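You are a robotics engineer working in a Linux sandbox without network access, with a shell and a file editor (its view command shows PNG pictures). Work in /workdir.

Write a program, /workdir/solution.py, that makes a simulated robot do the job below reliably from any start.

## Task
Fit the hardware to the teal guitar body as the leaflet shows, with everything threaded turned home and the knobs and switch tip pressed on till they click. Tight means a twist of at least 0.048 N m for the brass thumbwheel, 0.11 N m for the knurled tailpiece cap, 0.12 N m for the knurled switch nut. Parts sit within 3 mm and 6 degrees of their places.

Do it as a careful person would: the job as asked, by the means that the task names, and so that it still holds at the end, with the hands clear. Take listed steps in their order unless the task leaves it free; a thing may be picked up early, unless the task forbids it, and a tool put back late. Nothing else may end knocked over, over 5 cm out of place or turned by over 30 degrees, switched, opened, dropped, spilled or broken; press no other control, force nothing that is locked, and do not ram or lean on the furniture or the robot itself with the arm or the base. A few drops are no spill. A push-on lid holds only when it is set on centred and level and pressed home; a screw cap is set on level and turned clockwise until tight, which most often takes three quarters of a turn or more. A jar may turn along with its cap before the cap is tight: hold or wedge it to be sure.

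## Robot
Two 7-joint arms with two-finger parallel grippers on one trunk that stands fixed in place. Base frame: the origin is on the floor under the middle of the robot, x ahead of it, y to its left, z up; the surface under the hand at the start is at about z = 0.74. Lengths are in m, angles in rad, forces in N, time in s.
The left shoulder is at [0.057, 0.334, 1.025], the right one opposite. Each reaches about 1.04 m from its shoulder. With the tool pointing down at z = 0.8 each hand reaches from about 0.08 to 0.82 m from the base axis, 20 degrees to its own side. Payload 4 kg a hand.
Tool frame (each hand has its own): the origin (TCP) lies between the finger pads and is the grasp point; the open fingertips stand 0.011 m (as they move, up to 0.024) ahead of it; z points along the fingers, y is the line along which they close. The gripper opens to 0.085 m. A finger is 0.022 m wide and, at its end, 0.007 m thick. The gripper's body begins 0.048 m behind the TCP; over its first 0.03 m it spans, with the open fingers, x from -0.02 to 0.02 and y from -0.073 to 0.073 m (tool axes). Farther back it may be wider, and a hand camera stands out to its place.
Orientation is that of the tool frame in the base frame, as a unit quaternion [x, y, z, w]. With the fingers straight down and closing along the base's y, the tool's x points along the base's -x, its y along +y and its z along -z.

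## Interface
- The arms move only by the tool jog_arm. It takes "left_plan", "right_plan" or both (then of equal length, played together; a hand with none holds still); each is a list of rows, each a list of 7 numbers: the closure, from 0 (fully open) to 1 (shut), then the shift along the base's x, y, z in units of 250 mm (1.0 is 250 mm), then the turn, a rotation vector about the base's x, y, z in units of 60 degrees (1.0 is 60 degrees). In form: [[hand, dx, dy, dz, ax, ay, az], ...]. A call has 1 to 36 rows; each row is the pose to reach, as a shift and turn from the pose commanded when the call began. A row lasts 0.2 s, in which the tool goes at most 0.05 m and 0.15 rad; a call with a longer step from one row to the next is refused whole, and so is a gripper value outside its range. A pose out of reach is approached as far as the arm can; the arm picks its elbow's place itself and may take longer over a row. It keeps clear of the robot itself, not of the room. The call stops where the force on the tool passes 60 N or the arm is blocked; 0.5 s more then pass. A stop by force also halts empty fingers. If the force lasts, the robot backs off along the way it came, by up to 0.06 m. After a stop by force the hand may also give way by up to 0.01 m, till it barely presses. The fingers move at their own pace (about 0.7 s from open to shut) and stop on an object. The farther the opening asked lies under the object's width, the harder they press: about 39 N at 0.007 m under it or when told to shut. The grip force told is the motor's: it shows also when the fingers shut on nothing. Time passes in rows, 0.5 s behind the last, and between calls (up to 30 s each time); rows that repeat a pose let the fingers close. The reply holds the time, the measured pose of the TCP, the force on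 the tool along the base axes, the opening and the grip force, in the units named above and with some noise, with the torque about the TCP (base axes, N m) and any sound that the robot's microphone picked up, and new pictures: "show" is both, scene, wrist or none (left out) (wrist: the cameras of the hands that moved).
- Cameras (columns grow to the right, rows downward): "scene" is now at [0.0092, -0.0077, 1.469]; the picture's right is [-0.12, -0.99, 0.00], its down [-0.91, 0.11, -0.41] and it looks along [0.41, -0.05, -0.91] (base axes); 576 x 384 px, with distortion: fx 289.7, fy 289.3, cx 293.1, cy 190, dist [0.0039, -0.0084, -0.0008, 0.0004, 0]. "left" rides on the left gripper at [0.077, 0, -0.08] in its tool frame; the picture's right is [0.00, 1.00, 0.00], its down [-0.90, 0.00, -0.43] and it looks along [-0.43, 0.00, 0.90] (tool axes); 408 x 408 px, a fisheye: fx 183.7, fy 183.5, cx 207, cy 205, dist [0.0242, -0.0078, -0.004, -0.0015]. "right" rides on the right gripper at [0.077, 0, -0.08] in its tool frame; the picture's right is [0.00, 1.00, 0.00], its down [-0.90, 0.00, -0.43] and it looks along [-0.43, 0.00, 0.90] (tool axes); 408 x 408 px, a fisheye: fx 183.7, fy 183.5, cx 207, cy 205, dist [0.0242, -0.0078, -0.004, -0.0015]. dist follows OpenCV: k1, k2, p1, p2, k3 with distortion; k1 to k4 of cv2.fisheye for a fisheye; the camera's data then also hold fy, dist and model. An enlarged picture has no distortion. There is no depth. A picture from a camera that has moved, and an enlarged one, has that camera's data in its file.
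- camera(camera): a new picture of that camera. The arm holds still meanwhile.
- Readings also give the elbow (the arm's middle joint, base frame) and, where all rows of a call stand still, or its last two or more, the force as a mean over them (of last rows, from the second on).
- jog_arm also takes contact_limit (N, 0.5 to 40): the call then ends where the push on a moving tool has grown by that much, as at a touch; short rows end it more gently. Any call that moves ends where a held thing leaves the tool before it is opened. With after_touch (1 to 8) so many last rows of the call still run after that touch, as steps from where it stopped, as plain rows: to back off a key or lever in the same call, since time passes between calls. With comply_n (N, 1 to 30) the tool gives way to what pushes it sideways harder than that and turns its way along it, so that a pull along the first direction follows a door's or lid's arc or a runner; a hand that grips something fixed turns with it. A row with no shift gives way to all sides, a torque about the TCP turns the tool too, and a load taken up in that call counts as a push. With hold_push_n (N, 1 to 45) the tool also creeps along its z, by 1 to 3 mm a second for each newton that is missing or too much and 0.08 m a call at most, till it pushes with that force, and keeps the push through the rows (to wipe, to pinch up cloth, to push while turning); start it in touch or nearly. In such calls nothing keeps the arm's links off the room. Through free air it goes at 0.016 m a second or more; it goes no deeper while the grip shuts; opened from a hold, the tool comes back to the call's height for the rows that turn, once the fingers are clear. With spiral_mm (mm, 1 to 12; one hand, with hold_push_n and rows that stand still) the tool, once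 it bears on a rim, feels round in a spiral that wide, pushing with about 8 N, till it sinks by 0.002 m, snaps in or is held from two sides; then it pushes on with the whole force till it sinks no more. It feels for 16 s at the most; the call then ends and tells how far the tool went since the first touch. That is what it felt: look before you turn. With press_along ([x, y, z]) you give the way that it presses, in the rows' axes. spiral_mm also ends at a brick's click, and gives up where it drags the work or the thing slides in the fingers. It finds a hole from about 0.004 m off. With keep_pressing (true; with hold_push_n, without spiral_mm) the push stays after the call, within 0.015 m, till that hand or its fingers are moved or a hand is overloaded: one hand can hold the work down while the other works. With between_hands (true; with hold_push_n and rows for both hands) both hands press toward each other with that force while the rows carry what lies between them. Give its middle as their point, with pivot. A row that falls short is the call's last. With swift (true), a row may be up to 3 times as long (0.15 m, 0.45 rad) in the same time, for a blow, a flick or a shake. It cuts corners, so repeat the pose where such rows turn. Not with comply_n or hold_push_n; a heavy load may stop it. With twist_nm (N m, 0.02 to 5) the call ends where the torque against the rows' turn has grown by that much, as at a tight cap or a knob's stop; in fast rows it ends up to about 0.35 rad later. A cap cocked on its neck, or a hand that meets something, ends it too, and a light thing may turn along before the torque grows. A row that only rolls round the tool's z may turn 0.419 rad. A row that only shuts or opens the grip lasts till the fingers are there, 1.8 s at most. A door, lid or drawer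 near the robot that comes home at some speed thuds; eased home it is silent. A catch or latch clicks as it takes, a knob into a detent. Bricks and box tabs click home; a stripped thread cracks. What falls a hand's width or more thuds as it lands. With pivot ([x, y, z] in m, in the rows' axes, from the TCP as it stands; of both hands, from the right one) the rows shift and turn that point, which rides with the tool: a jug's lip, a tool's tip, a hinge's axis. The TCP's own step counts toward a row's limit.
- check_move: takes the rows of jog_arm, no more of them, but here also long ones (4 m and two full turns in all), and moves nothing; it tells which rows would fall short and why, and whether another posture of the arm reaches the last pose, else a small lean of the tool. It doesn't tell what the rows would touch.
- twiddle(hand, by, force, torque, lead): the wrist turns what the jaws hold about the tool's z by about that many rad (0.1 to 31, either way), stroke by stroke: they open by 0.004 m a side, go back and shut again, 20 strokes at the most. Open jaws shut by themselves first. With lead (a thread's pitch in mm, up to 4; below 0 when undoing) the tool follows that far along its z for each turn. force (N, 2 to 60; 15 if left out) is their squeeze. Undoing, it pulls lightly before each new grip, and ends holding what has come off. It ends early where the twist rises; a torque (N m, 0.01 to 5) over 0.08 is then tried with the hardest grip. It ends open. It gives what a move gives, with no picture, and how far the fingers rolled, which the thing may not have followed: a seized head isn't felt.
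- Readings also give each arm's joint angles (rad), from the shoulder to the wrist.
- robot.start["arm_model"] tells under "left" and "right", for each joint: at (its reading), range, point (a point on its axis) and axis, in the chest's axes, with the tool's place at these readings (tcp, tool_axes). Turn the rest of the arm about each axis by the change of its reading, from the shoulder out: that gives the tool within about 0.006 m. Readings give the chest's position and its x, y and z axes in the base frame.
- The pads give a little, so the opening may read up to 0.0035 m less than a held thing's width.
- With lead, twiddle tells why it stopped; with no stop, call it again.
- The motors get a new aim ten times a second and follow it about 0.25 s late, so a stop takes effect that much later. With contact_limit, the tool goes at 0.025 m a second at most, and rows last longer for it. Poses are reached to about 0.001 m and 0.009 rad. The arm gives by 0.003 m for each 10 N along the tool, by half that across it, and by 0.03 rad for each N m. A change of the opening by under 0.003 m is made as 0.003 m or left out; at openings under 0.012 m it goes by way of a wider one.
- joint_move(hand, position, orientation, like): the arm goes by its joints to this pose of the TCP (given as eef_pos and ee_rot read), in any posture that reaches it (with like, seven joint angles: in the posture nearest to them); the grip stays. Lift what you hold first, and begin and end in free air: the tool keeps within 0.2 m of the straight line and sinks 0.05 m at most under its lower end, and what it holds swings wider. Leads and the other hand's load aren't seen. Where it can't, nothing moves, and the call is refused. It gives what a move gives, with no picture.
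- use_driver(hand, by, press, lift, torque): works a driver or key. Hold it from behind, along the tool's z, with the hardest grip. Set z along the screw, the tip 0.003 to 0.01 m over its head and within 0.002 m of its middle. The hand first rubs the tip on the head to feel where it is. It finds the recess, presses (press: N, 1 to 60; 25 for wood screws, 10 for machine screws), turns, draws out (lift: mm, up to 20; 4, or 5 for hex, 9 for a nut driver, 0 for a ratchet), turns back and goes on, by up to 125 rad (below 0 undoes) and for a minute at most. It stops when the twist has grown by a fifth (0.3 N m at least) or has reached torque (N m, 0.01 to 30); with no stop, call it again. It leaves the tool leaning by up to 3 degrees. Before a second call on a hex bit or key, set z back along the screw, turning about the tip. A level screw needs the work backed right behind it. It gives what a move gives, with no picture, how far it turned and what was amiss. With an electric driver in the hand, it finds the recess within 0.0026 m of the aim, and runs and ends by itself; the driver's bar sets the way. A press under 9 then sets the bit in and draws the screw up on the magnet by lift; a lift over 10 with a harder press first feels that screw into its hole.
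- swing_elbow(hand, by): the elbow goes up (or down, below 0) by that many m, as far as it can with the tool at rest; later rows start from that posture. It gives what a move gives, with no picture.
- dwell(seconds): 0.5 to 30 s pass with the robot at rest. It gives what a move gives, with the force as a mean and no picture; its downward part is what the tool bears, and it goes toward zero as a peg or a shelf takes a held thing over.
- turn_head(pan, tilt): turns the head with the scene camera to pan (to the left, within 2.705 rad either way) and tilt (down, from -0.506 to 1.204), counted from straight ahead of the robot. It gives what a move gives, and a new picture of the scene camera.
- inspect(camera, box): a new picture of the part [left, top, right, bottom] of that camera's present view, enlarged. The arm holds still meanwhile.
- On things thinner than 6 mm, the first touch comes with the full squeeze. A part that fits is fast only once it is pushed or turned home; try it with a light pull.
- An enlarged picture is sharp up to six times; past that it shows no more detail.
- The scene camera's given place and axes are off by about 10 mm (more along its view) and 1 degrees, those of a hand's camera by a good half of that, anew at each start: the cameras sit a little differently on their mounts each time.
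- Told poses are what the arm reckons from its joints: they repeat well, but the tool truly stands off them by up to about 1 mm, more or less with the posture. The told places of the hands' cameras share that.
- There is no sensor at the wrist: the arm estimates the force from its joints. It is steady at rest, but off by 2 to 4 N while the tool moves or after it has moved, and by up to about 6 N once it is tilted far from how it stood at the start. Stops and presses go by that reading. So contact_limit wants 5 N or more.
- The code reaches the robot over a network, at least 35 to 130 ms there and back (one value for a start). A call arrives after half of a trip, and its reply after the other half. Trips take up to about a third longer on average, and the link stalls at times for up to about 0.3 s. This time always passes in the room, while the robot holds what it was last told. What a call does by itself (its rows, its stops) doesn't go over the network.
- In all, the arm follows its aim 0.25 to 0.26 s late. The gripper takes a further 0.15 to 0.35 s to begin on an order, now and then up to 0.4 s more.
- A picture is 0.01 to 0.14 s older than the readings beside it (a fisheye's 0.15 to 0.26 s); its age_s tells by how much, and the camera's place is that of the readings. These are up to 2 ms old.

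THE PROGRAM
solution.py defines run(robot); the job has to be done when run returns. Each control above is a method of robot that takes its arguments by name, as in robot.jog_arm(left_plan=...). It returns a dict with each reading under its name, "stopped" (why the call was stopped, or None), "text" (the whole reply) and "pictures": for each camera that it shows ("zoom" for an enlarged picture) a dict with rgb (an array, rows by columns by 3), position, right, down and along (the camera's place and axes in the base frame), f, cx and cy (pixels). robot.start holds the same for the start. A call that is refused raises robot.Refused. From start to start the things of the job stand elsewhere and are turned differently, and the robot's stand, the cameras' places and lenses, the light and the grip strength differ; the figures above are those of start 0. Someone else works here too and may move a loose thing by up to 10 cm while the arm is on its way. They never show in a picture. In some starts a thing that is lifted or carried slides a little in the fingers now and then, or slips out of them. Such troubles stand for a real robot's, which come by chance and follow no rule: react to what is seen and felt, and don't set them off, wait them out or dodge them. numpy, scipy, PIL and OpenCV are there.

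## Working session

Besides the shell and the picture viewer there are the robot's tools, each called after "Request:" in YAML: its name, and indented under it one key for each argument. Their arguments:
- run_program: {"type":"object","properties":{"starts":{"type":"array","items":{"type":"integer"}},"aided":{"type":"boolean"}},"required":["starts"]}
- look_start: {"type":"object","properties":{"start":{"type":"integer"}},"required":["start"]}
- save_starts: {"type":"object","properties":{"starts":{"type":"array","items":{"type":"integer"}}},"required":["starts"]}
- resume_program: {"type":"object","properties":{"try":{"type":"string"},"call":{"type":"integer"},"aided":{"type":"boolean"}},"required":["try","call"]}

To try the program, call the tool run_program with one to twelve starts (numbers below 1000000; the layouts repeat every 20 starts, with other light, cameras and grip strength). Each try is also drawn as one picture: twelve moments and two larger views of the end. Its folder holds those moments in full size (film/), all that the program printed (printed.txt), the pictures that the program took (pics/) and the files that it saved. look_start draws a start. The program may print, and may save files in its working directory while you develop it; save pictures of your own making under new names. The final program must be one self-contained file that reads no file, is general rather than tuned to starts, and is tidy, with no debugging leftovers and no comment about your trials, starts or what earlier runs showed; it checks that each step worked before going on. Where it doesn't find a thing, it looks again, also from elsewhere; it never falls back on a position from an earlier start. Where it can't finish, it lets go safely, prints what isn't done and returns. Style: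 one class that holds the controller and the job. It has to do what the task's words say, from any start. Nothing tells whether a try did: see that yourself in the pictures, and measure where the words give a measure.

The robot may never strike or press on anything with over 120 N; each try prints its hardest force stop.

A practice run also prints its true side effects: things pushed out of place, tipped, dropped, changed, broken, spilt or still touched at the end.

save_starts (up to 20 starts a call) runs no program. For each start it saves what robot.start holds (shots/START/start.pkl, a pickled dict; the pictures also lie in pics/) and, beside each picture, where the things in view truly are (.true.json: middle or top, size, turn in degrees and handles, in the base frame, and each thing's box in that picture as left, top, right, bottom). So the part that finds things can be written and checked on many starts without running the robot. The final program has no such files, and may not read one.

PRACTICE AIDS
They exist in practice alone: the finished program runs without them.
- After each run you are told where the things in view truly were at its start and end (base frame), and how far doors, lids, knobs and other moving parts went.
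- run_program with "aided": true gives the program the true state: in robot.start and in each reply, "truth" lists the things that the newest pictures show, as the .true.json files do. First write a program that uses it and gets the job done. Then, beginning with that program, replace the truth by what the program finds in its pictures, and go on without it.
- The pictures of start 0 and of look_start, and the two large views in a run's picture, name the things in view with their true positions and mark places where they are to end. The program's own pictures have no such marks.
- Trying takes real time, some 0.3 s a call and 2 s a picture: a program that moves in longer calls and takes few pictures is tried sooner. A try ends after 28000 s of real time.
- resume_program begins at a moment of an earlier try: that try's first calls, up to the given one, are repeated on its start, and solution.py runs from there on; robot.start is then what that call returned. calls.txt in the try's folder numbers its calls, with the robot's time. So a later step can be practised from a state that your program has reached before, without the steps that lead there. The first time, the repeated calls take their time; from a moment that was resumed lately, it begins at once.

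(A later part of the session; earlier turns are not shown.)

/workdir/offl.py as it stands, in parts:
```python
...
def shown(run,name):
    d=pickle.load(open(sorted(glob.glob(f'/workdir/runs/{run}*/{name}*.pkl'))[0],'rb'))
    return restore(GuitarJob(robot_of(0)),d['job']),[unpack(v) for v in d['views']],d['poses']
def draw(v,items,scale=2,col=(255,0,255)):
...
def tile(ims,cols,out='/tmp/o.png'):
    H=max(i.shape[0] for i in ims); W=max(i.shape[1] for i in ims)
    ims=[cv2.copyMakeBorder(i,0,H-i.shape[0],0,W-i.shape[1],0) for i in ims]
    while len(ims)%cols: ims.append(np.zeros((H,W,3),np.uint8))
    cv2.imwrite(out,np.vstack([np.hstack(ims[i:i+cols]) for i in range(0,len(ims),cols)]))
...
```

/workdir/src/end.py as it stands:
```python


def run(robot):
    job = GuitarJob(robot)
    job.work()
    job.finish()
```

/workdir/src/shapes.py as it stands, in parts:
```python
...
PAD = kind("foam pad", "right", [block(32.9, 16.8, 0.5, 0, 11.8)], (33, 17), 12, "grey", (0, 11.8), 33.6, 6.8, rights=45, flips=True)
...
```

View /tmp/o.png

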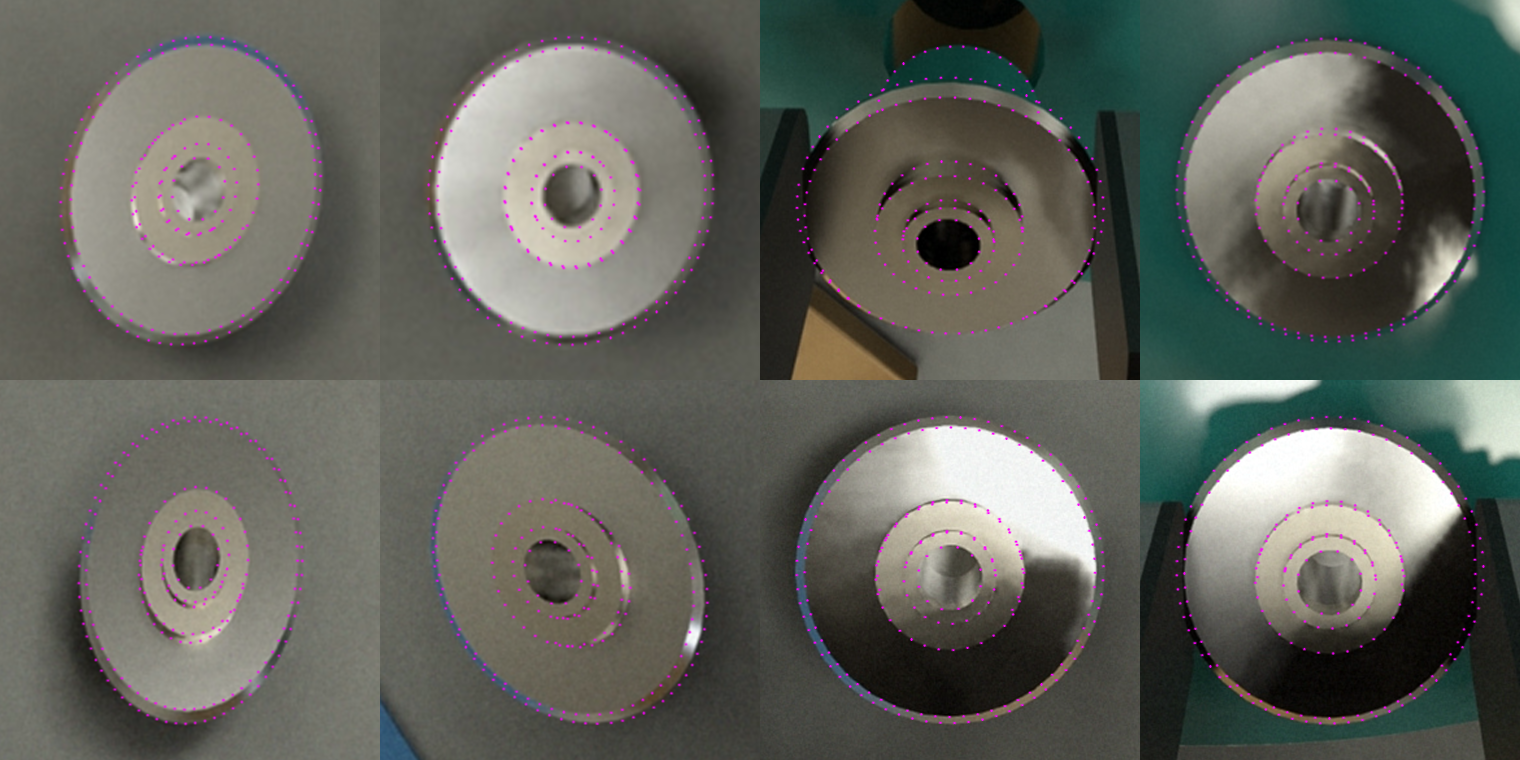

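```bash
cd /workdir; lg(){ grep -v -e "->" -e "so far" -e " target " -e "over entry" runs/$1/log.txt | cut -c1-${2:-170}; }; lg 017_start1; echo; lg 017_start4; echo; lg 017_start12 | tail -n +8
```

```text
[12s 12r #4] ===== 0
[20s 26r #10] examined foam pad [ 405.5  -157.05  752.56] [ 0.06  0.24 -0.03] tilt 0.00 fit 0.96 colour 0.00
[24s 30r #13] hover [-0.06 -0.03 -0.07] fit 0.89 0.77 yaw, tip 1.57 [-0.  0.  0.] cost 0.59 (43.6, 33.6) True depth 6.80
[26s 34r #15] gripped 28.80 5.30 short 0.09 [ 0.11 -0.13 -0.38 -0.    0.    0.03]
[38s 54r #25] in hand [-0.63  0.16  0.55] [-0.02 -1.1   0.12] 0.81 | slid [5.99 0.18 0.12] [ -0.14 -16.7   -0.11] 0.81 w 28.80
[42s 60r #27] lowered 0 foot -6.65 wanted -5.23 [0.51 0.12] [0.0, 0.5, 2.3] 28.80
[47s 67r #32] checked [-0.01  0.66 -0.42] 0.26 fit 1.00 colour 0.00
[47s 67r #32] ===== 2
[54s 81r #38] examined black pickup [ 490.25 -261.27  761.58] [-0.32  0.09  0.15] tilt 0.00 fit 0.85 colour 0.00
[61s 88r #41] hover [0.03 0.03 0.03] fit 0.85 0.84 yaw, tip 1.57 [-0.  0. -0.] cost 0.33 (47.8, 37.8) True depth 9.80
[64s 91r #43] gripped 38.10 43.20 short 0.69 [-0.29 -0.08 -0.59 -0.08 -0.08  0.3 ]
[76s 112r #53] in hand [-0.08  0.03  0.02] [ 0.1  -0.4  -0.16] 0.86 | slid [-0.08  0.01  0.02] [ 0.25 -0.4  -0.15] 0.86 w 38.10
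[82s 118r #55] lowered 0 foot -14.16 wanted -14 [-0.81  0.57] [-0.2, -1.4, 1.8] 38.10
[88s 127r #60] checked [-0.25  0.39 -0.05] 0.16 fit 0.83 colour 0.07
[88s 127r #60] ===== 4
[94s 138r #66] examined pickup ring [ 577.7  -278.57  751.44] [ 0.01 -0.06  0.29] tilt 0.00 fit 0.82 colour 0.00
[99s 144r #69] hover [-0.09 -0.03  0.08] fit 0.82 0.84 yaw, tip -0.97 [0. 0. 0.] cost 0.41 (56.6, 46.6) True depth 7.40
[103s 149r #71] gripped 46.90 43.80 short -0.04 [-0.37  0.02 -0.06  0.2  -0.1  -0.16]
[111s 163r #78] pickup [-0.44  0.52  0.35 -0.    0.    0.  ] 0.79
[115s 170r #81] in hand [-0.99  0.03 -0.08] [-0.07 -0.06 -0.18] 0.91 | slid [-1.02  0.02 -0.09] [-0.15 -0.02 -0.19] 0.91 w 46.90
[115s 170r #81] pickup [-0.38  0.44  0.49 -0.    0.   -0.  ] 0.87
[120s 177r #83] lowered 0 foot 0.24 wanted 0 [0.19 0.25] [1.3, 0.1, 2.7] 46.90
[125s 183r #88] checked [-0.44  0.8   0.79] 0.40 fit 0.95 colour 0.00

[12s 11r #4] ===== cap
[20s 24r #10] examined tailpiece cap [504.31 314.5  746.7 ] [-0.12 -0.57 -0.89] tilt 90.00 fit 0.84 colour 0.00
[25s 31r #13] hover [-0.13 -0.03  0.02] fit 0.81 0.81 yaw, tip -1.42 [-0.   -0.21 -0.  ] cost 25.46 (25.7, 15.7) False depth 14.27
[28s 33r #15] gripped 15.90 35.40 short -0.40 [-0.22  0.39  0.31  0.09  0.29  0.05]
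[29s 36r #16] setting down tailpiece cap lean 68.18 tilt 34.11 fall 1.98 yaw, tip -1.83 [ 0.   -1.19 -0.  ] [465.93 386.4  767.39] cost 3.80
[34s 45r #18] touched down 11.07 [-0.754, 1.292, -0.286, 1.25, -0.44, 1.569, 2.592] 15.90
[46s 62r #26] examined tailpiece cap [464.   375.84 755.1 ] [2.22 7.45 0.95] tilt 0.00 fit 0.83 colour 0.00
[46s 62r #26] ===== 1
[57s 77r #33] examined foam pad [ 405.61 -207.8   752.67] [-0.32  0.29 -0.52] tilt 0.00 fit 0.95 colour 0.00
[61s 83r #36] hover [ 0.01 -0.12  0.2 ] fit 0.93 0.90 yaw, tip 1.57 [-0.  0.  0.] cost 1.13 (43.6, 33.6) True depth 6.80
[64s 86r #38] gripped 29.30 4.90 short 0.47 [-0.01  0.27 -0.67 -0.16  0.   -0.07]
[75s 106r #48] in hand [-0.69 -0.03  0.82] [ 0.   -1.16  0.01] 0.74 | slid [ 3.09 -0.12  6.57] [  0.06 -32.5   -0.03] 0.84 w 29.30
[75s 106r #48] SETBACK the foam pad can't go on as it is held 
[79s 111r #50] setting down foam pad lean 32.51 tilt 0.00 fall 0.00 yaw, tip 1.83 [-0.   -0.57  0.  ] [ 405.89 -318.76  777.49] cost 6.56
[86s 123r #52] touched down 1.72 [-0.768, 0.876, -0.602, 1.957, -0.037, 0.723, 2.149] 29.30
[95s 136r #60] examined foam pad [ 400.88 -302.48  752.76] [ 1.2  -3.48 -0.38] tilt 0.00 fit 0.94 colour 0.00
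[99s 141r #63] hover [-0.07  0.15 -0.  ] fit 0.92 0.90 yaw, tip 1.83 [-0.  0. -0.] cost 1.93 (43.6, 33.6) True depth 6.80
[102s 144r #65] gripped 29.30 4.60 short 0.32 [-0.5   0.61 -0.66  0.07  0.09  0.09]
[113s 165r #75] in hand [-0.28  0.51  0.56] [ 0.01 -0.72  0.08] 0.75 | slid [ 3.11 -0.06  6.01] [ -0.03 -26.43   0.  ] 0.77 w 29.30
[117s 170r #77] lowered 0 foot -6.47 wanted -5.56 [-0.5  -0.05] [0.5, 0.0, 4.2] 29.30
[121s 175r #82] checked [ 0.    0.23 -0.15] 0.09 fit 1.00 colour 0.00
[121s 175r #82] ===== 3
[128s 185r #88] examined silver pickup [ 490.31 -208.9   761.59] [-0.83 -0.61 -0.  ] tilt 0.00 fit 0.76 colour 0.00
[134s 191r #91] hover [ 0.05  0.03 -0.02] fit 0.79 0.90 yaw, tip 1.57 [ 0.  0. -0.] cost 0.30 (47.6, 37.6) True depth 9.20
[138s 195r #93] gripped 38.00 35.60 short 0.48 [ 0.37 -0.37 -0.77  0.08 -0.08  0.05]
[149s 213r #103] in hand [ 0.53 -0.06 -0.22] [-0.    0.59  0.18] 0.85 | slid [ 0.57 -0.06 -0.26] [-0.04  0.62  0.19] 0.85 w 38.00
[154s 218r #105] lowered 0 foot -14.65 wanted -14 [-0.24 -0.13] [1.2, 0.4, 3.6] 38.00
[158s 224r #110] checked [ 0.12 -0.35 -0.28] 0.15 fit 0.87 colour 0.00
[158s 224r #110] ===== 5
[165s 234r #116] examined pickup ring [ 578.12 -205.5   751.51] [-0.74  0.16 -0.77] tilt 0.00 fit 0.76 colour 0.00
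[171s 238r #119] hover [0.03 0.02 0.19] fit 0.81 0.93 yaw, tip 1.57 [0. 0. 0.] cost 0.31 (56.6, 46.6) True depth 7.40
[174s 242r #121] gripped 46.70 35.70 short -0.17 [-0.37 -0.43 -0.36 -0.32  0.   -0.09]
[182s 256r #128] pickup [ 0.15 -0.2   0.69  0.   -0.    0.  ] 0.74
[185s 261r #131] in hand [ 0.11 -0.06 -0.14] [ 0.23 -0.04  0.08] 0.91 | slid [ 0.11 -0.05 -0.15] [ 0.47 -0.04  0.09] 0.91 w 46.70
[185s 262r #131] pickup [ 0.24 -0.14  0.44  0.   -0.   -0.  ] 0.89
[190s 269r #133] lowered 0 foot 0.27 wanted 0 [-0.05  0.64] [0.6, -0.1, 5.1] 46.70
[195s 276r #138] checked [0.56 0.3  0.6 ] 0.29 fit 0.94 colour 0.00

[48s 68r #32] ===== 0
[58s 81r #39] examined foam pad [ 521.69 -355.94  752.25] [-0.16  0.18 -0.86] tilt 0.00 fit 0.87 colour 0.00
[62s 87r #42] hover [ 0.19 -0.04  0.12] fit 0.89 0.92 yaw, tip -0.31 [ 0.  0. -0.] cost 0.17 (43.6, 33.6) True depth 6.80
[65s 90r #44] gripped 28.70 5.40 short -0.68 [ 0.55  0.07 -0.81 -0.04 -0.22 -0.04]
[77s 113r #54] in hand [-0.47  0.06  0.71] [-0.02 -0.87  0.05] 0.77 | slid [ 2.3   0.19 10.74] [  0.07 -24.44  -0.23] 0.72 w 28.70
[81s 118r #56] lowered 0 foot -6.74 wanted -5.89 [-0.04  0.52] [-2.5, -0.7, 1.2] 28.70
[85s 124r #61] checked [ 1.35 -0.79 -0.98] 0.61 fit 0.98 colour 0.00
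[91s 132r #67] checked again [   0.48   -0.77   -0.25    0.      0.   -177.46] 0.31 fit 0.92 0.91
[91s 132r #67] ===== 2
[100s 145r #73] examined black pickup [ 604.14 -456.16  753.07] [-0.12 -0.11 -0.72] tilt 0.00 fit 0.86 colour 0.00
[106s 152r #76] hover [-0.01  0.08  0.06] fit 0.86 0.89 yaw, tip 0.38 [-0.  0. -0.] cost 0.09 (47.8, 37.8) True depth 9.80
[110s 156r #78] gripped 38.10 33.50 short 0.06 [ 0.03  0.47 -0.06 -0.09 -0.13  0.06]
[122s 177r #88] in hand [-0.25 -0.02  0.26] [ 0.11 -0.34 -0.13] 0.86 | slid [-0.26 -0.05  0.28] [ 0.28 -0.35 -0.13] 0.86 w 38.10
[127s 185r #90] lowered 0 foot -14.21 wanted -14 [-0.1   0.03] [-0.4, -3.6, 2.5] 38.10
[132s 192r #95] checked [-0.03  0.38  0.13] 0.13 fit 0.85 colour 0.00
[132s 192r #95] ===== 4
[139s 203r #101] examined pickup ring [ 791.15 -270.9   749.01] [-0.13  0.11  0.59] tilt 6.61 fit 0.86 colour 0.00
[144s 209r #104] hover [ 0.05 -0.11  0.06] fit 0.87 0.95 yaw, tip 0.29 [ 0.03 -0.1   0.  ] cost 4.98 (56.6, 46.6) True depth 14.89
[147s 213r #106] gripped 46.70 33.80 short -0.46 [-0.09 -0.68 -1.51  0.01  0.1  -0.14]
[156s 228r #113] pickup [-0.29  0.15  0.35 -0.    0.   -0.  ] 0.77
[160s 235r #116] in hand [-0.45 -0.07 -0.46] [ 0.31 -0.43 -0.11] 0.88 | slid [-0.68 -0.06 -0.47] [ 0.72 -0.04 -0.02] 0.90 w 46.70
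[160s 235r #116] pickup [ 0.02  0.09 -0.02 -0.    0.   -0.  ] 0.86
[165s 241r #118] lowered 0 foot -0.26 wanted 0.46 [-0.07 -0.2 ] [-0.8, 1.2, 3.9] 46.70
[170s 248r #123] checked [-0.5  -0.17 -0.15] 0.18 fit 0.94 colour 0.00
```

```bash
cd /workdir; lg(){ grep -v -e "->" -e "so far" -e " target " -e "over entry" runs/$1/log.txt | cut -c1-${2:-170}; }; for s in 9 11 16; do lg 017_start$s | grep -E "=====|lowered|strokes|twiddle|touched|pressed|checked|SETB|setting|nudged|refound"; echo; done
```

```text
[12s 12r #4] ===== cap
[29s 32r #16] setting down tailpiece cap lean 68.18 tilt 33.83 fall 0.00 yaw, tip -1.57 [-0.   -1.19 -0.  ] [609.42 438.97 770.77] cost 2.64
[34s 41r #18] touched down 11.39 [-0.754, 1.496, -0.447, 0.702, -0.492, 1.696, 2.244] 16.00
[46s 56r #26] ===== 15
[76s 107r #49] lowered 0 foot 4.75 wanted 4.30 [0.35 0.28] [1.1, 1.5, 1.9] 22.40
[83s 115r #54] touched top 0.71
[84s 118r #55] pressed -1.19 [-5.6, 4.3, 25.9] 1 None
[89s 125r #59] checked [ 0.36 -0.12  0.16] 0.14 fit 0.94 colour 0.00
[89s 125r #59] ===== 16
[118s 171r #82] lowered 0 foot 15.16 wanted 4.30 [ 0.63 -0.49] [-1.5, -1.5, -0.5] 22.80
[124s 182r #84] lowered 1.20 foot 3.76 wanted 4.30 [0.53 0.21] [-2.3, 0.7, 0.1] 22.80
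[131s 190r #89] touched top -0.51
[133s 193r #90] pressed -2.01 [-4.7, 4.4, 22.8] 1 None
[137s 199r #94] checked [ 0.1  -0.41 -0.44] 0.20 fit 0.93 colour 0.00
[137s 199r #94] ===== 18
[168s 243r #117] lowered 0 foot 15.71 wanted 4.30 [ 0.23 -0.03] [-1.4, 0.8, 0.0] 23.60
[173s 252r #119] lowered 1.20 foot 4.81 wanted 4.30 [ 0.23 -0.03] [0.6, 1.0, -0.3] 23.60
[180s 259r #124] touched top 0.79
[182s 262r #125] pressed -0.81 [-3.5, 3.4, 17.9] 1 None
[186s 267r #129] checked [ 0.05  0.08 -0.28] 0.10 fit 0.93 colour 0.69

[12s 11r #4] ===== 15
[40s 53r #27] lowered 0 foot 3.97 wanted 4.30 [0.2 0.1] [-0.7, -1.2, 1.3] 23.50
[47s 61r #32] touched top 0.37
[48s 64r #33] pressed -1.33 [-4.6, 0.2, 19.6] 1 None
[53s 71r #37] checked [ 0.05 -0.15  0.18] 0.08 fit 0.97 colour 0.00
[53s 71r #37] ===== 16
[68s 95r #49] setting down amber knob lean 31.81 tilt 4.24 fall 0.00 yaw, tip -1.05 [-0.   -0.56  0.  ] [542.37 402.12 775.35] cost 1.82
[74s 105r #51] touched down 1.07 [-0.81, 0.887, -0.49, 1.824, -0.386, 0.503, 1.873] 23.30
[105s 153r #76] lowered 0 foot 4.07 wanted 4.30 [0.31 0.  ] [-0.8, -0.2, 4.4] 22.30
[112s 161r #81] touched top 0.66
[114s 164r #82] pressed -1.14 [-5.8, 2.7, 20.4] 1 None
[118s 169r #86] checked [ 0.25 -0.29 -0.22] 0.15 fit 0.95 colour 0.00
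[118s 169r #86] ===== 6
[146s 206r #109] lowered 0 foot 6.33 wanted 6.70 [-0.17 -0.11] [-2.5, -0.2, 2.1] 17.30
[163s 226r #115] strokes None [-0.28  0.12  0.33] 0.49 [0.5, 0.1, 0.6]
[174s 241r #116] strokes None [ 0.32 -0.58  0.13] 0.43 [-2.1, -0.7, -1.7]
[186s 259r #117] strokes None [0.62 0.02 1.03] 0.51 [-1.4, -0.2, 0.0]
[198s 274r #118] strokes None [ 0.12 -0.08  0.83] 0.48 [-0.3, -1.8, -0.9]
[210s 288r #119] strokes None [-0.18 -0.58  0.13] 0.53 [-0.6, -0.4, 0.4]
[221s 306r #120]     twiddle ['fingers rolled: 0.017', 'strokes: 2', 'stopped: the twist at the wrist rose to the torque asked for']
[233s 326r #121]     twiddle ['fingers rolled: 0.035', 'strokes: 2', 'stopped: the twist at the wrist rose to the torque asked for']
[236s 331r #125] checked [0.31 0.07 1.22] 0.42 fit 0.80 colour 0.00

[12s 14r #4] ===== cap
[30s 39r #13] nudged [-2.6, 5.2, -0.4] 18
[43s 60r #25] body refound [567.33 123.05 782.81   0.    -0.     0.  ] 0.79
[43s 60r #25] SETBACK there was no room for the fingers at the tailpiece cap 
[63s 86r #39] setting down tailpiece cap lean 68.18 tilt 21.81 fall 0.00 yaw, tip -1.57 [ 0.   -1.19 -0.  ] [560.5  455.99 770.83] cost 1.45
[68s 95r #41] touched down 2.17 [-0.778, 1.421, -0.234, 0.888, -0.625, 1.693, 2.426] 15.90
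[80s 110r #49] ===== 8
[110s 157r #72] lowered 0 foot 5.16 wanted 3 [ 0.05 -0.19] [-1.5, 1.5, 1.0] 18.10
[114s 163r #74] lowered 1.20 foot 4.76 wanted 3 [ 0.45 -0.19] [0.1, 1.3, 5.5] 18.10
[120s 171r #79] checked [-0.91 -0.31 -0.16] 0.32 fit 0.80 colour 0.00
[120s 171r #79] ===== 10
[147s 218r #102] lowered 0 foot 22.50 wanted 22.70 [-0.07 -0.3 ] [-1.7, -0.5, 3.4] 15.20
[165s 242r #108] strokes None [-0.52  0.45  0.2 ] 0.23 [0.1, 0.6, 0.9]
[176s 260r #109] strokes None [ 0.08 -0.65  0.2 ] 0.26 [0.9, 1.5, -1.3]
[187s 277r #110] strokes None [-0.02 -0.45  0.6 ] 0.28 [1.0, 1.0, -1.9]
[198s 295r #111] strokes None [-0.02 -1.25 -0.  ] 0.34 [0.7, 2.1, -1.2]
[210s 312r #112] strokes None [-0.12  0.55 -0.5 ] 0.36 [1.2, 0.5, -1.1]
[221s 333r #113]     twiddle ['fingers rolled: 0.035', 'strokes: 2', 'stopped: the twist at the wrist rose to the torque asked for']
[233s 349r #114]     twiddle ['fingers rolled: 0.035', 'strokes: 2', 'stopped: the twist at the wrist rose to the torque asked for']
[237s 354r #118] checked [-0.01  0.43  0.15] 0.15 fit 0.85 colour 0.00
```

```bash
cd /workdir; cat > /tmp/t4.py <<'EOF'
exec(open('/workdir/offl.py').read())
ims=[]
for run,n in (('017_start1','003'),('017_start4','006'),('017_start4','010'),('017_start12','009')):
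    j2,views,P=shown(run,n); v=views[0]
    ims.append(cv2.resize(v.rgb[:,:,::-1],(480,480))); ims.append(cv2.resize(draw(v,[(PAD.solids,P[0])],2),(480,480),interpolation=cv2.INTER_AREA))
tile(ims[0::2]+ims[1::2],4)
EOF
ls runs/017_start4/*held*.jpg runs/017_start12/*held*.jpg; python3 /tmp/t4.py
```

```text
runs/017_start12/003_held.jpg
runs/017_start12/009_held.jpg
runs/017_start12/016_held.jpg
runs/017_start12/022_held.jpg
runs/017_start4/006_held.jpg
runs/017_start4/010_held.jpg
runs/017_start4/016_held.jpg
runs/017_start4/022_held.jpg
```

View /tmp/o.png

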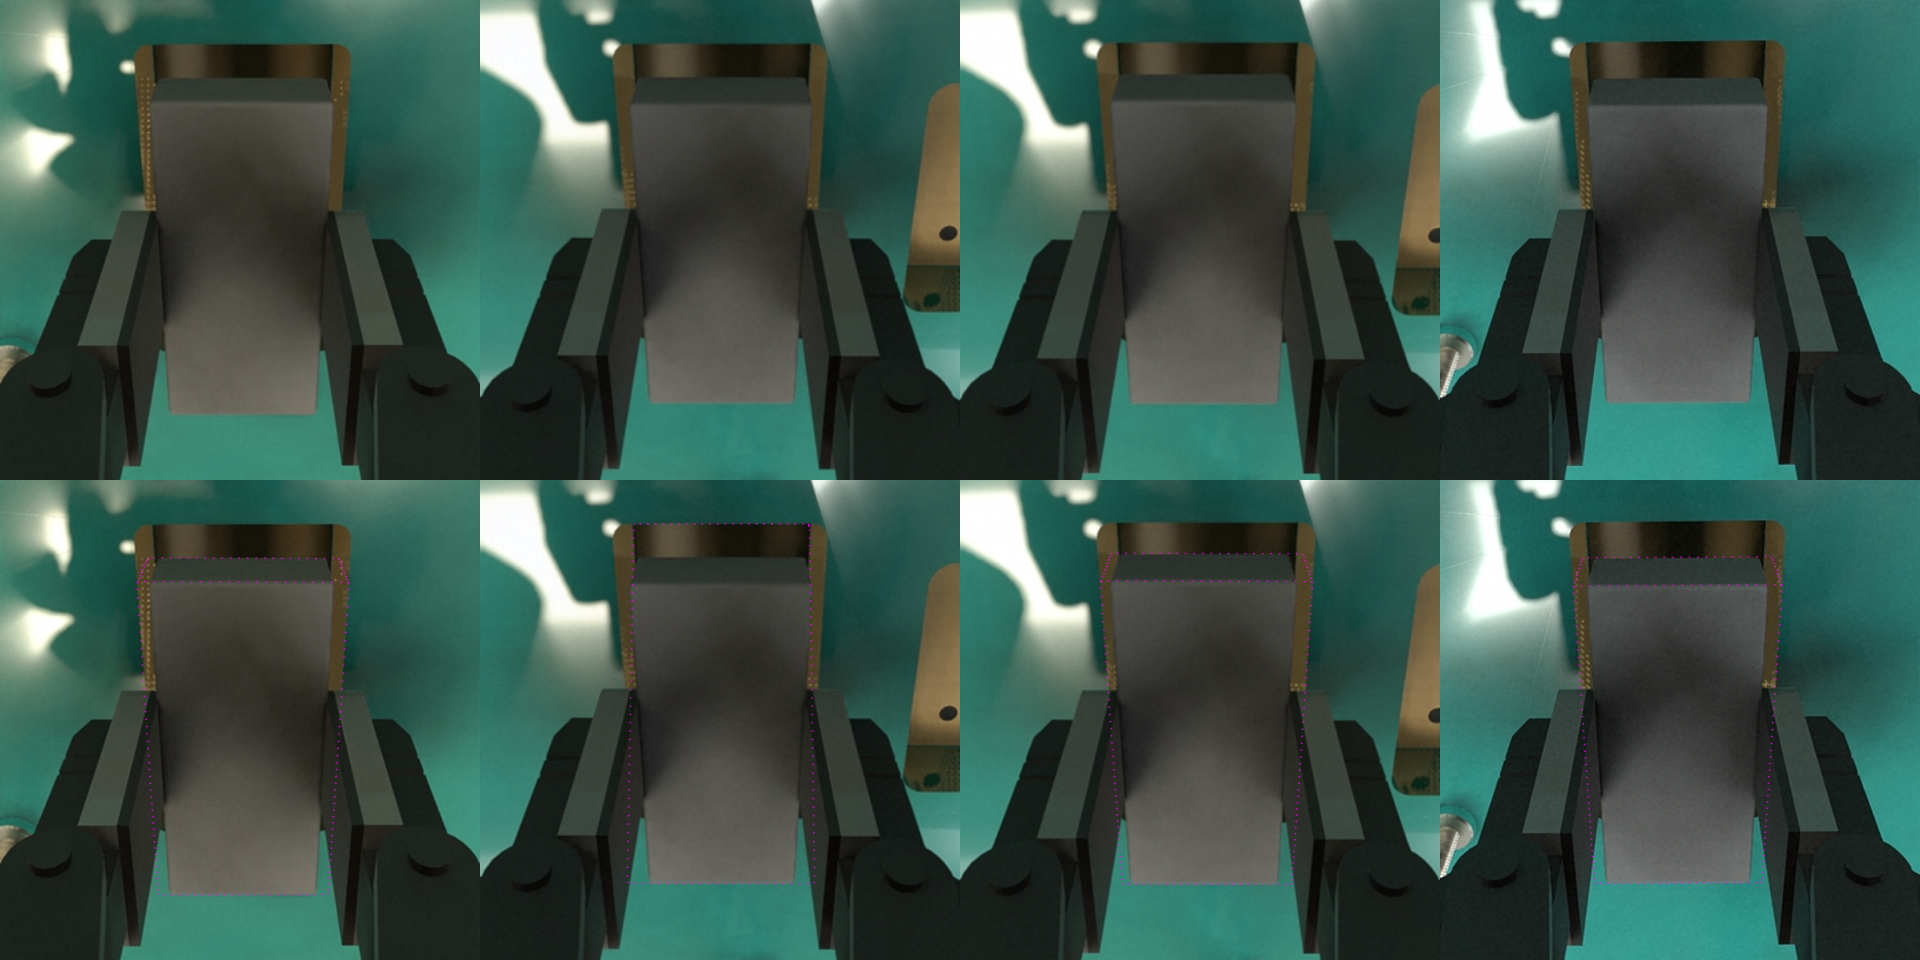

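```bash
cd /workdir && ls && wc -l src/*.py && cat build.sh && cat src/core.py
```

```text
__pycache__
build.sh
dev.py
devbase.py
devtail.py
exp1.py
exp2.py
exp3.py
exp4.py
exp5.py
exp6.py
exp7.py
found
lib0.py
m_body.py
m_body2.py
m_body3.py
m_fing.py
m_outline.py
m_parts.py
m_posts.py
m_shapes2.py
mock0.py
mont.py
offl.py
old
par0.pkl
par1.pkl
par2.pkl
par3.pkl
pics
runs
seed.py
shots
solution.py
src
start0
strips.py
t_col.py
t_crop.py
t_find.py
t_leaf.py
t_ortho.py
truth.pkl
  234 src/core.py
    6 src/end.py
  253 src/find.py
  145 src/fit.py
  176 src/grasp.py
  270 src/job.py
  307 src/motion.py
  225 src/see.py
  163 src/shapes.py
 1779 total
#!/bin/bash
# build.sh [extra files appended after devtail]  |  build.sh final
cd /workdir
F="src/core.py src/shapes.py src/fit.py src/find.py src/motion.py src/see.py src/grasp.py src/job.py"
if [ "$1" = final ]; then cat $F src/end.py | grep -v -E '^\s*self\.(note|show|note_reply)\(' > solution.py; else cat $F devtail.py "${@:-src/end.py}" > solution.py; fi
python3 -m py_compile solution.py
import itertools
import math

import cv2
import numpy as np
from scipy.spatial.transform import Rotation


class Record:
    def __init__(self, **fields):
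        vars(self).update(fields)


# ---------------------------------------------------------------- poses (4x4, mm and rad)

UP = np.array([0.0, 0.0, 1.0])


def pose(p=(0, 0, 0), turn=(0, 0, 0)):
    T = np.eye(4)
    T[:3, :3] = cv2.Rodrigues(np.array(turn, float))[0]
    T[:3, 3] = p
    return T


def shift(x=0.0, y=0.0, z=0.0):
    return pose((x, y, z))


def spin(x=0.0, y=0.0, z=0.0):
    return pose(turn=(x, y, z))


def inverse(T):
    return np.linalg.inv(T)


def apply(T, points):
    return np.asarray(points, float) @ T[:3, :3].T + T[:3, 3]


def turn_of(T):
    return Rotation.from_matrix(T[:3, :3]).as_rotvec()


def twist_of(T):
    return np.r_[T[:3, 3], turn_of(T)]


def placed(T, p):
    out = T.copy()
    out[:3, 3] = p
    return out


def between(A, B, share):
    return placed(pose(turn=share * turn_of(B @ inverse(A))) @ A, A[:3, 3] + share * (B[:3, 3] - A[:3, 3]))


def heading(v):
    return math.atan2(v[1], v[0])


def wrap(angle, period=2 * math.pi):
    return (angle + period / 2) % period - period / 2


def norm(v):
    return float(np.linalg.norm(v))


# ---------------------------------------------------------------- solids and their edges

def solid(profile, at=(0, 0), core=(0, 0), hollow=False, rims=None, sides=True, knurled=False):
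    """A rectangle of half sizes `core`, widened by the radii of `profile`: (radius, height) pairs.

    `rims` lists the profile's corners that show as edges even inside its outline (all of them if left out).
    """
    profile = np.array(profile, float)
    return Record(at=np.array(at, float), core=np.array(core, float), r=profile[:, 0], z=profile[:, 1],
                  hollow=hollow, rims=range(len(profile)) if rims is None else rims, sides=sides, knurled=knurled)


def inside(solids, points, margin=0.0):
    """Which points lie in the solids grown by `margin`; hollow ones cut into those before them."""
    x, y, z = points[..., 0], points[..., 1], points[..., 2]
    hit = np.zeros(x.shape, bool)
    for s in solids:
        grow = -margin if s.hollow else margin
        ends = abs(margin) if s.hollow and margin < 0 else grow
        dx, dy = np.abs(x - s.at[0]) - s.core[0], np.abs(y - s.at[1]) - s.core[1]
        out = np.hypot(np.maximum(dx, 0), np.maximum(dy, 0)) + np.minimum(np.maximum(dx, dy), 0)
        here = (z >= s.z[0] - ends) & (z <= s.z[-1] + ends) & (out <= np.interp(z, s.z, s.r) + grow)
        hit = hit & ~here if s.hollow else hit | here
    return hit


def rim_samples(s, k, step):
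    """Points and tangents round the k-th corner of a solid's profile."""
    r, (a, b) = s.r[k], s.core
    count = max(int(r * math.pi / 2 / step + 0.5), 0 if a or b else 3)
    points, tangents = [], []
    for q, (sx, sy) in enumerate(((1, 1), (-1, 1), (-1, -1), (1, -1))):
        t = (q + (np.arange(count) + 0.5) / max(count, 1)) * math.pi / 2
        points.append(np.c_[sx * a + r * np.cos(t), sy * b + r * np.sin(t)])
        tangents.append(np.c_[-np.sin(t), np.cos(t)])
        half = b if q % 2 else a
        n = int(2 * half / step + 0.5)
        t = ((np.arange(n) + 0.5) / max(n, 1) * 2 - 1) * half
        edge = np.full(n, sx * (a + r) if q % 2 else sy * (b + r))
        points.append(np.c_[edge, t] if q % 2 else np.c_[t, edge])
        tangents.append(np.tile((0.0, 1.0) if q % 2 else (1.0, 0.0), (n, 1)))
    points, tangents = np.vstack(points) + s.at, np.vstack(tangents)
    return np.c_[points, np.full(len(points), s.z[k])], np.c_[tangents, np.zeros(len(points))]


def side_samples(s, eye, step):
    """Points and tangents along the two outlines that a solid's wall shows from `eye`."""
    points, tangents = [np.zeros((0, 3))], [np.zeros((0, 3))]
    for r0, z0, r1, z1 in zip(s.r, s.z, s.r[1:], s.z[1:]):
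        n = int((z1 - z0) / step + 0.3)
        for sign in (1, -1) if n else ():
            corner = s.at
            for _ in range(2):
                d = eye[:2] - corner
                cos = (r0 + (r1 - r0) / (z1 - z0) * (eye[2] - z0)) / max(norm(d), 1e-6)
                angle = heading(d) + sign * math.acos(min(1.0, max(-1.0, cos)))
                out = np.array([math.cos(angle), math.sin(angle)])
                corner = s.at + np.sign(out) * s.core
            if abs(cos) < 0.9:
                a, b = np.r_[corner + r0 * out, z0], np.r_[corner + r1 * out, z1]
                points.append(a + np.outer((np.arange(n) + 0.5) / n, b - a))
                tangents.append(np.tile((b - a) / norm(b - a), (n, 1)))
    return np.vstack(points), np.vstack(tangents)


def horizon_samples(s, k, eye, step):
    """The stretch of a rim that lies on the solid's outline as seen from `eye`."""
    points, tangents = rim_samples(s, k, step)
    ray = eye - points
    out = ray[:, 0] * tangents[:, 1] - ray[:, 1] * tangents[:, 0]
    r, z = np.r_[-1, s.r, -1], np.r_[s.z[0], s.z, s.z[-1]]
    below, above = (out * (z[i + 1] - z[i]) > ray[:, 2] * (r[i + 1] - r[i]) for i in (k, k + 1))
    return points[below != above], tangents[below != above]


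def knurl_samples(s, eye, step):
    """A few of the ridges on a knurled wall that faces `eye`."""
    angles = heading(eye) + np.array([-0.7, -0.25, 0.25, 0.7] if math.hypot(*eye[:2]) > 1.3 * abs(eye[2]) else [])
    points = [(s.r[0] * math.cos(a), s.r[0] * math.sin(a), z) for a in angles for z in np.arange(s.z[0] + 2, s.z[-1] - 1, step)]
    return np.reshape(points, (-1, 3)), np.tile(UP, (len(points), 1))


def all_edges(solids, eye, step):
    pieces = [rim_samples(s, k, step) for s in solids for k in s.rims]
    for s in solids:
        if s.sides and not s.hollow:
            pieces += [horizon_samples(s, k, eye, step) for k in range(len(s.z)) if k not in s.rims]
            pieces += [side_samples(s, eye, step)] + ([knurl_samples(s, eye, step)] if s.knurled else [])
    return np.vstack([p for p, _ in pieces]), np.vstack([t for _, t in pieces])


def hidden(solids, points, eye, margin=-0.15):
    """Which points have one of the solids between them and `eye`."""
    ray = eye - points
    ray /= np.linalg.norm(ray, axis=1, keepdims=True)
    steps = np.r_[0.6, np.arange(1.2, 20, 1.4), np.geomspace(21, 110, 8)]
    return inside(solids, points[:, None] + ray[:, None] * steps[:, None], margin).any(axis=1)


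# ---------------------------------------------------------------- pictures

def camera_pose(picture):
    axes = np.column_stack([picture[k] for k in ("right", "down", "along")])
    u, _, vt = np.linalg.svd(axes)
    T = np.eye(4)
    T[:3, :3], T[:3, 3] = u @ vt, 1000 * np.array(picture["position"])
    return T


def project(lens, points):
    """Pixels of points given in the camera's frame."""
    x, y, z = points[..., 0], points[..., 1], points[..., 2]
    if lens.dist is None:
        scale = 1 / np.maximum(z, 1.0)
    else:
        r = np.maximum(np.hypot(x, y), 1e-9)
        t = np.arctan2(r, z)
        scale = t * (1 + sum(k * t ** (2 * i + 2) for i, k in enumerate(lens.dist))) / r
    return np.stack([lens.cx + lens.fx * x * scale, lens.cy + lens.fy * y * scale], axis=-1)


def lens_of(picture):
    fisheye = picture.get("model") == "fisheye"
    return Record(fx=picture["f"], fy=picture.get("fy", picture["f"]), cx=picture["cx"], cy=picture["cy"],
                  dist=list(picture["dist"]) if fisheye else None, size=picture["rgb"].shape[1::-1])


def prepare(rgb):
    """The picture smoothed and brought to a common brightness, and the gradient that its grain gives."""
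    image = cv2.GaussianBlur(rgb.astype(np.float32), (0, 0), 0.8)
    image *= 130 / max(float(np.percentile(image.max(axis=2), 60)), 60.0)
    slope = np.linalg.norm(image[1:-1, 2:] - image[1:-1, :-2], axis=2) / 2
    return image, float(np.percentile(slope, 40))


def sample(image, pixels):
    flat = pixels.reshape(len(pixels), -1, 2).astype(np.float32)
    values = cv2.remap(image, flat, None, cv2.INTER_LINEAR, borderMode=cv2.BORDER_REPLICATE)
    return values.reshape(pixels.shape[:-1] + image.shape[2:])


def in_frame(lens, pixels, border=2):
    return ((pixels >= border) & (pixels <= np.array(lens.size) - 1 - border)).all(axis=-1)


def edge_strength(view, pixels, normals, reach):
    """How clearly (0 to 1) an edge crosses each normal at every whole pixel within `reach`."""
    along = normals[:, ::-1] * (1, -1)
    across = np.arange(-reach - 2, reach + 3)
    taps = np.linspace(-2.4, 2.4, 5)
    grid = (pixels[:, None, None] + across[:, None, None] * normals[:, None, None]
            + taps[:, None] * along[:, None, None])
    colours = sample(view.image, grid)
    slope = (colours[:, 2:] - colours[:, :-2]) / 2
    level = np.linalg.norm(slope.mean(axis=2), axis=-1)
    aslant = np.linalg.norm(colours[:, 1:-1, -1] - colours[:, 1:-1, 0], axis=-1) / 4.8
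    peak = (level[:, 1:-1] >= level[:, :-2]) & (level[:, 1:-1] > level[:, 2:])
    bend = np.minimum(level[:, :-2] - 2 * level[:, 1:-1] + level[:, 2:], -1e-6)
    offset = across[2:-2] + np.clip((level[:, :-2] - level[:, 2:]) / (2 * bend), -0.5, 0.5)
    clear = np.maximum(level - 0.7 * aslant - 0.6 * view.grain, 0)[:, 1:-1]
    return peak * clear / (clear + 2.0 + view.grain), offset
```

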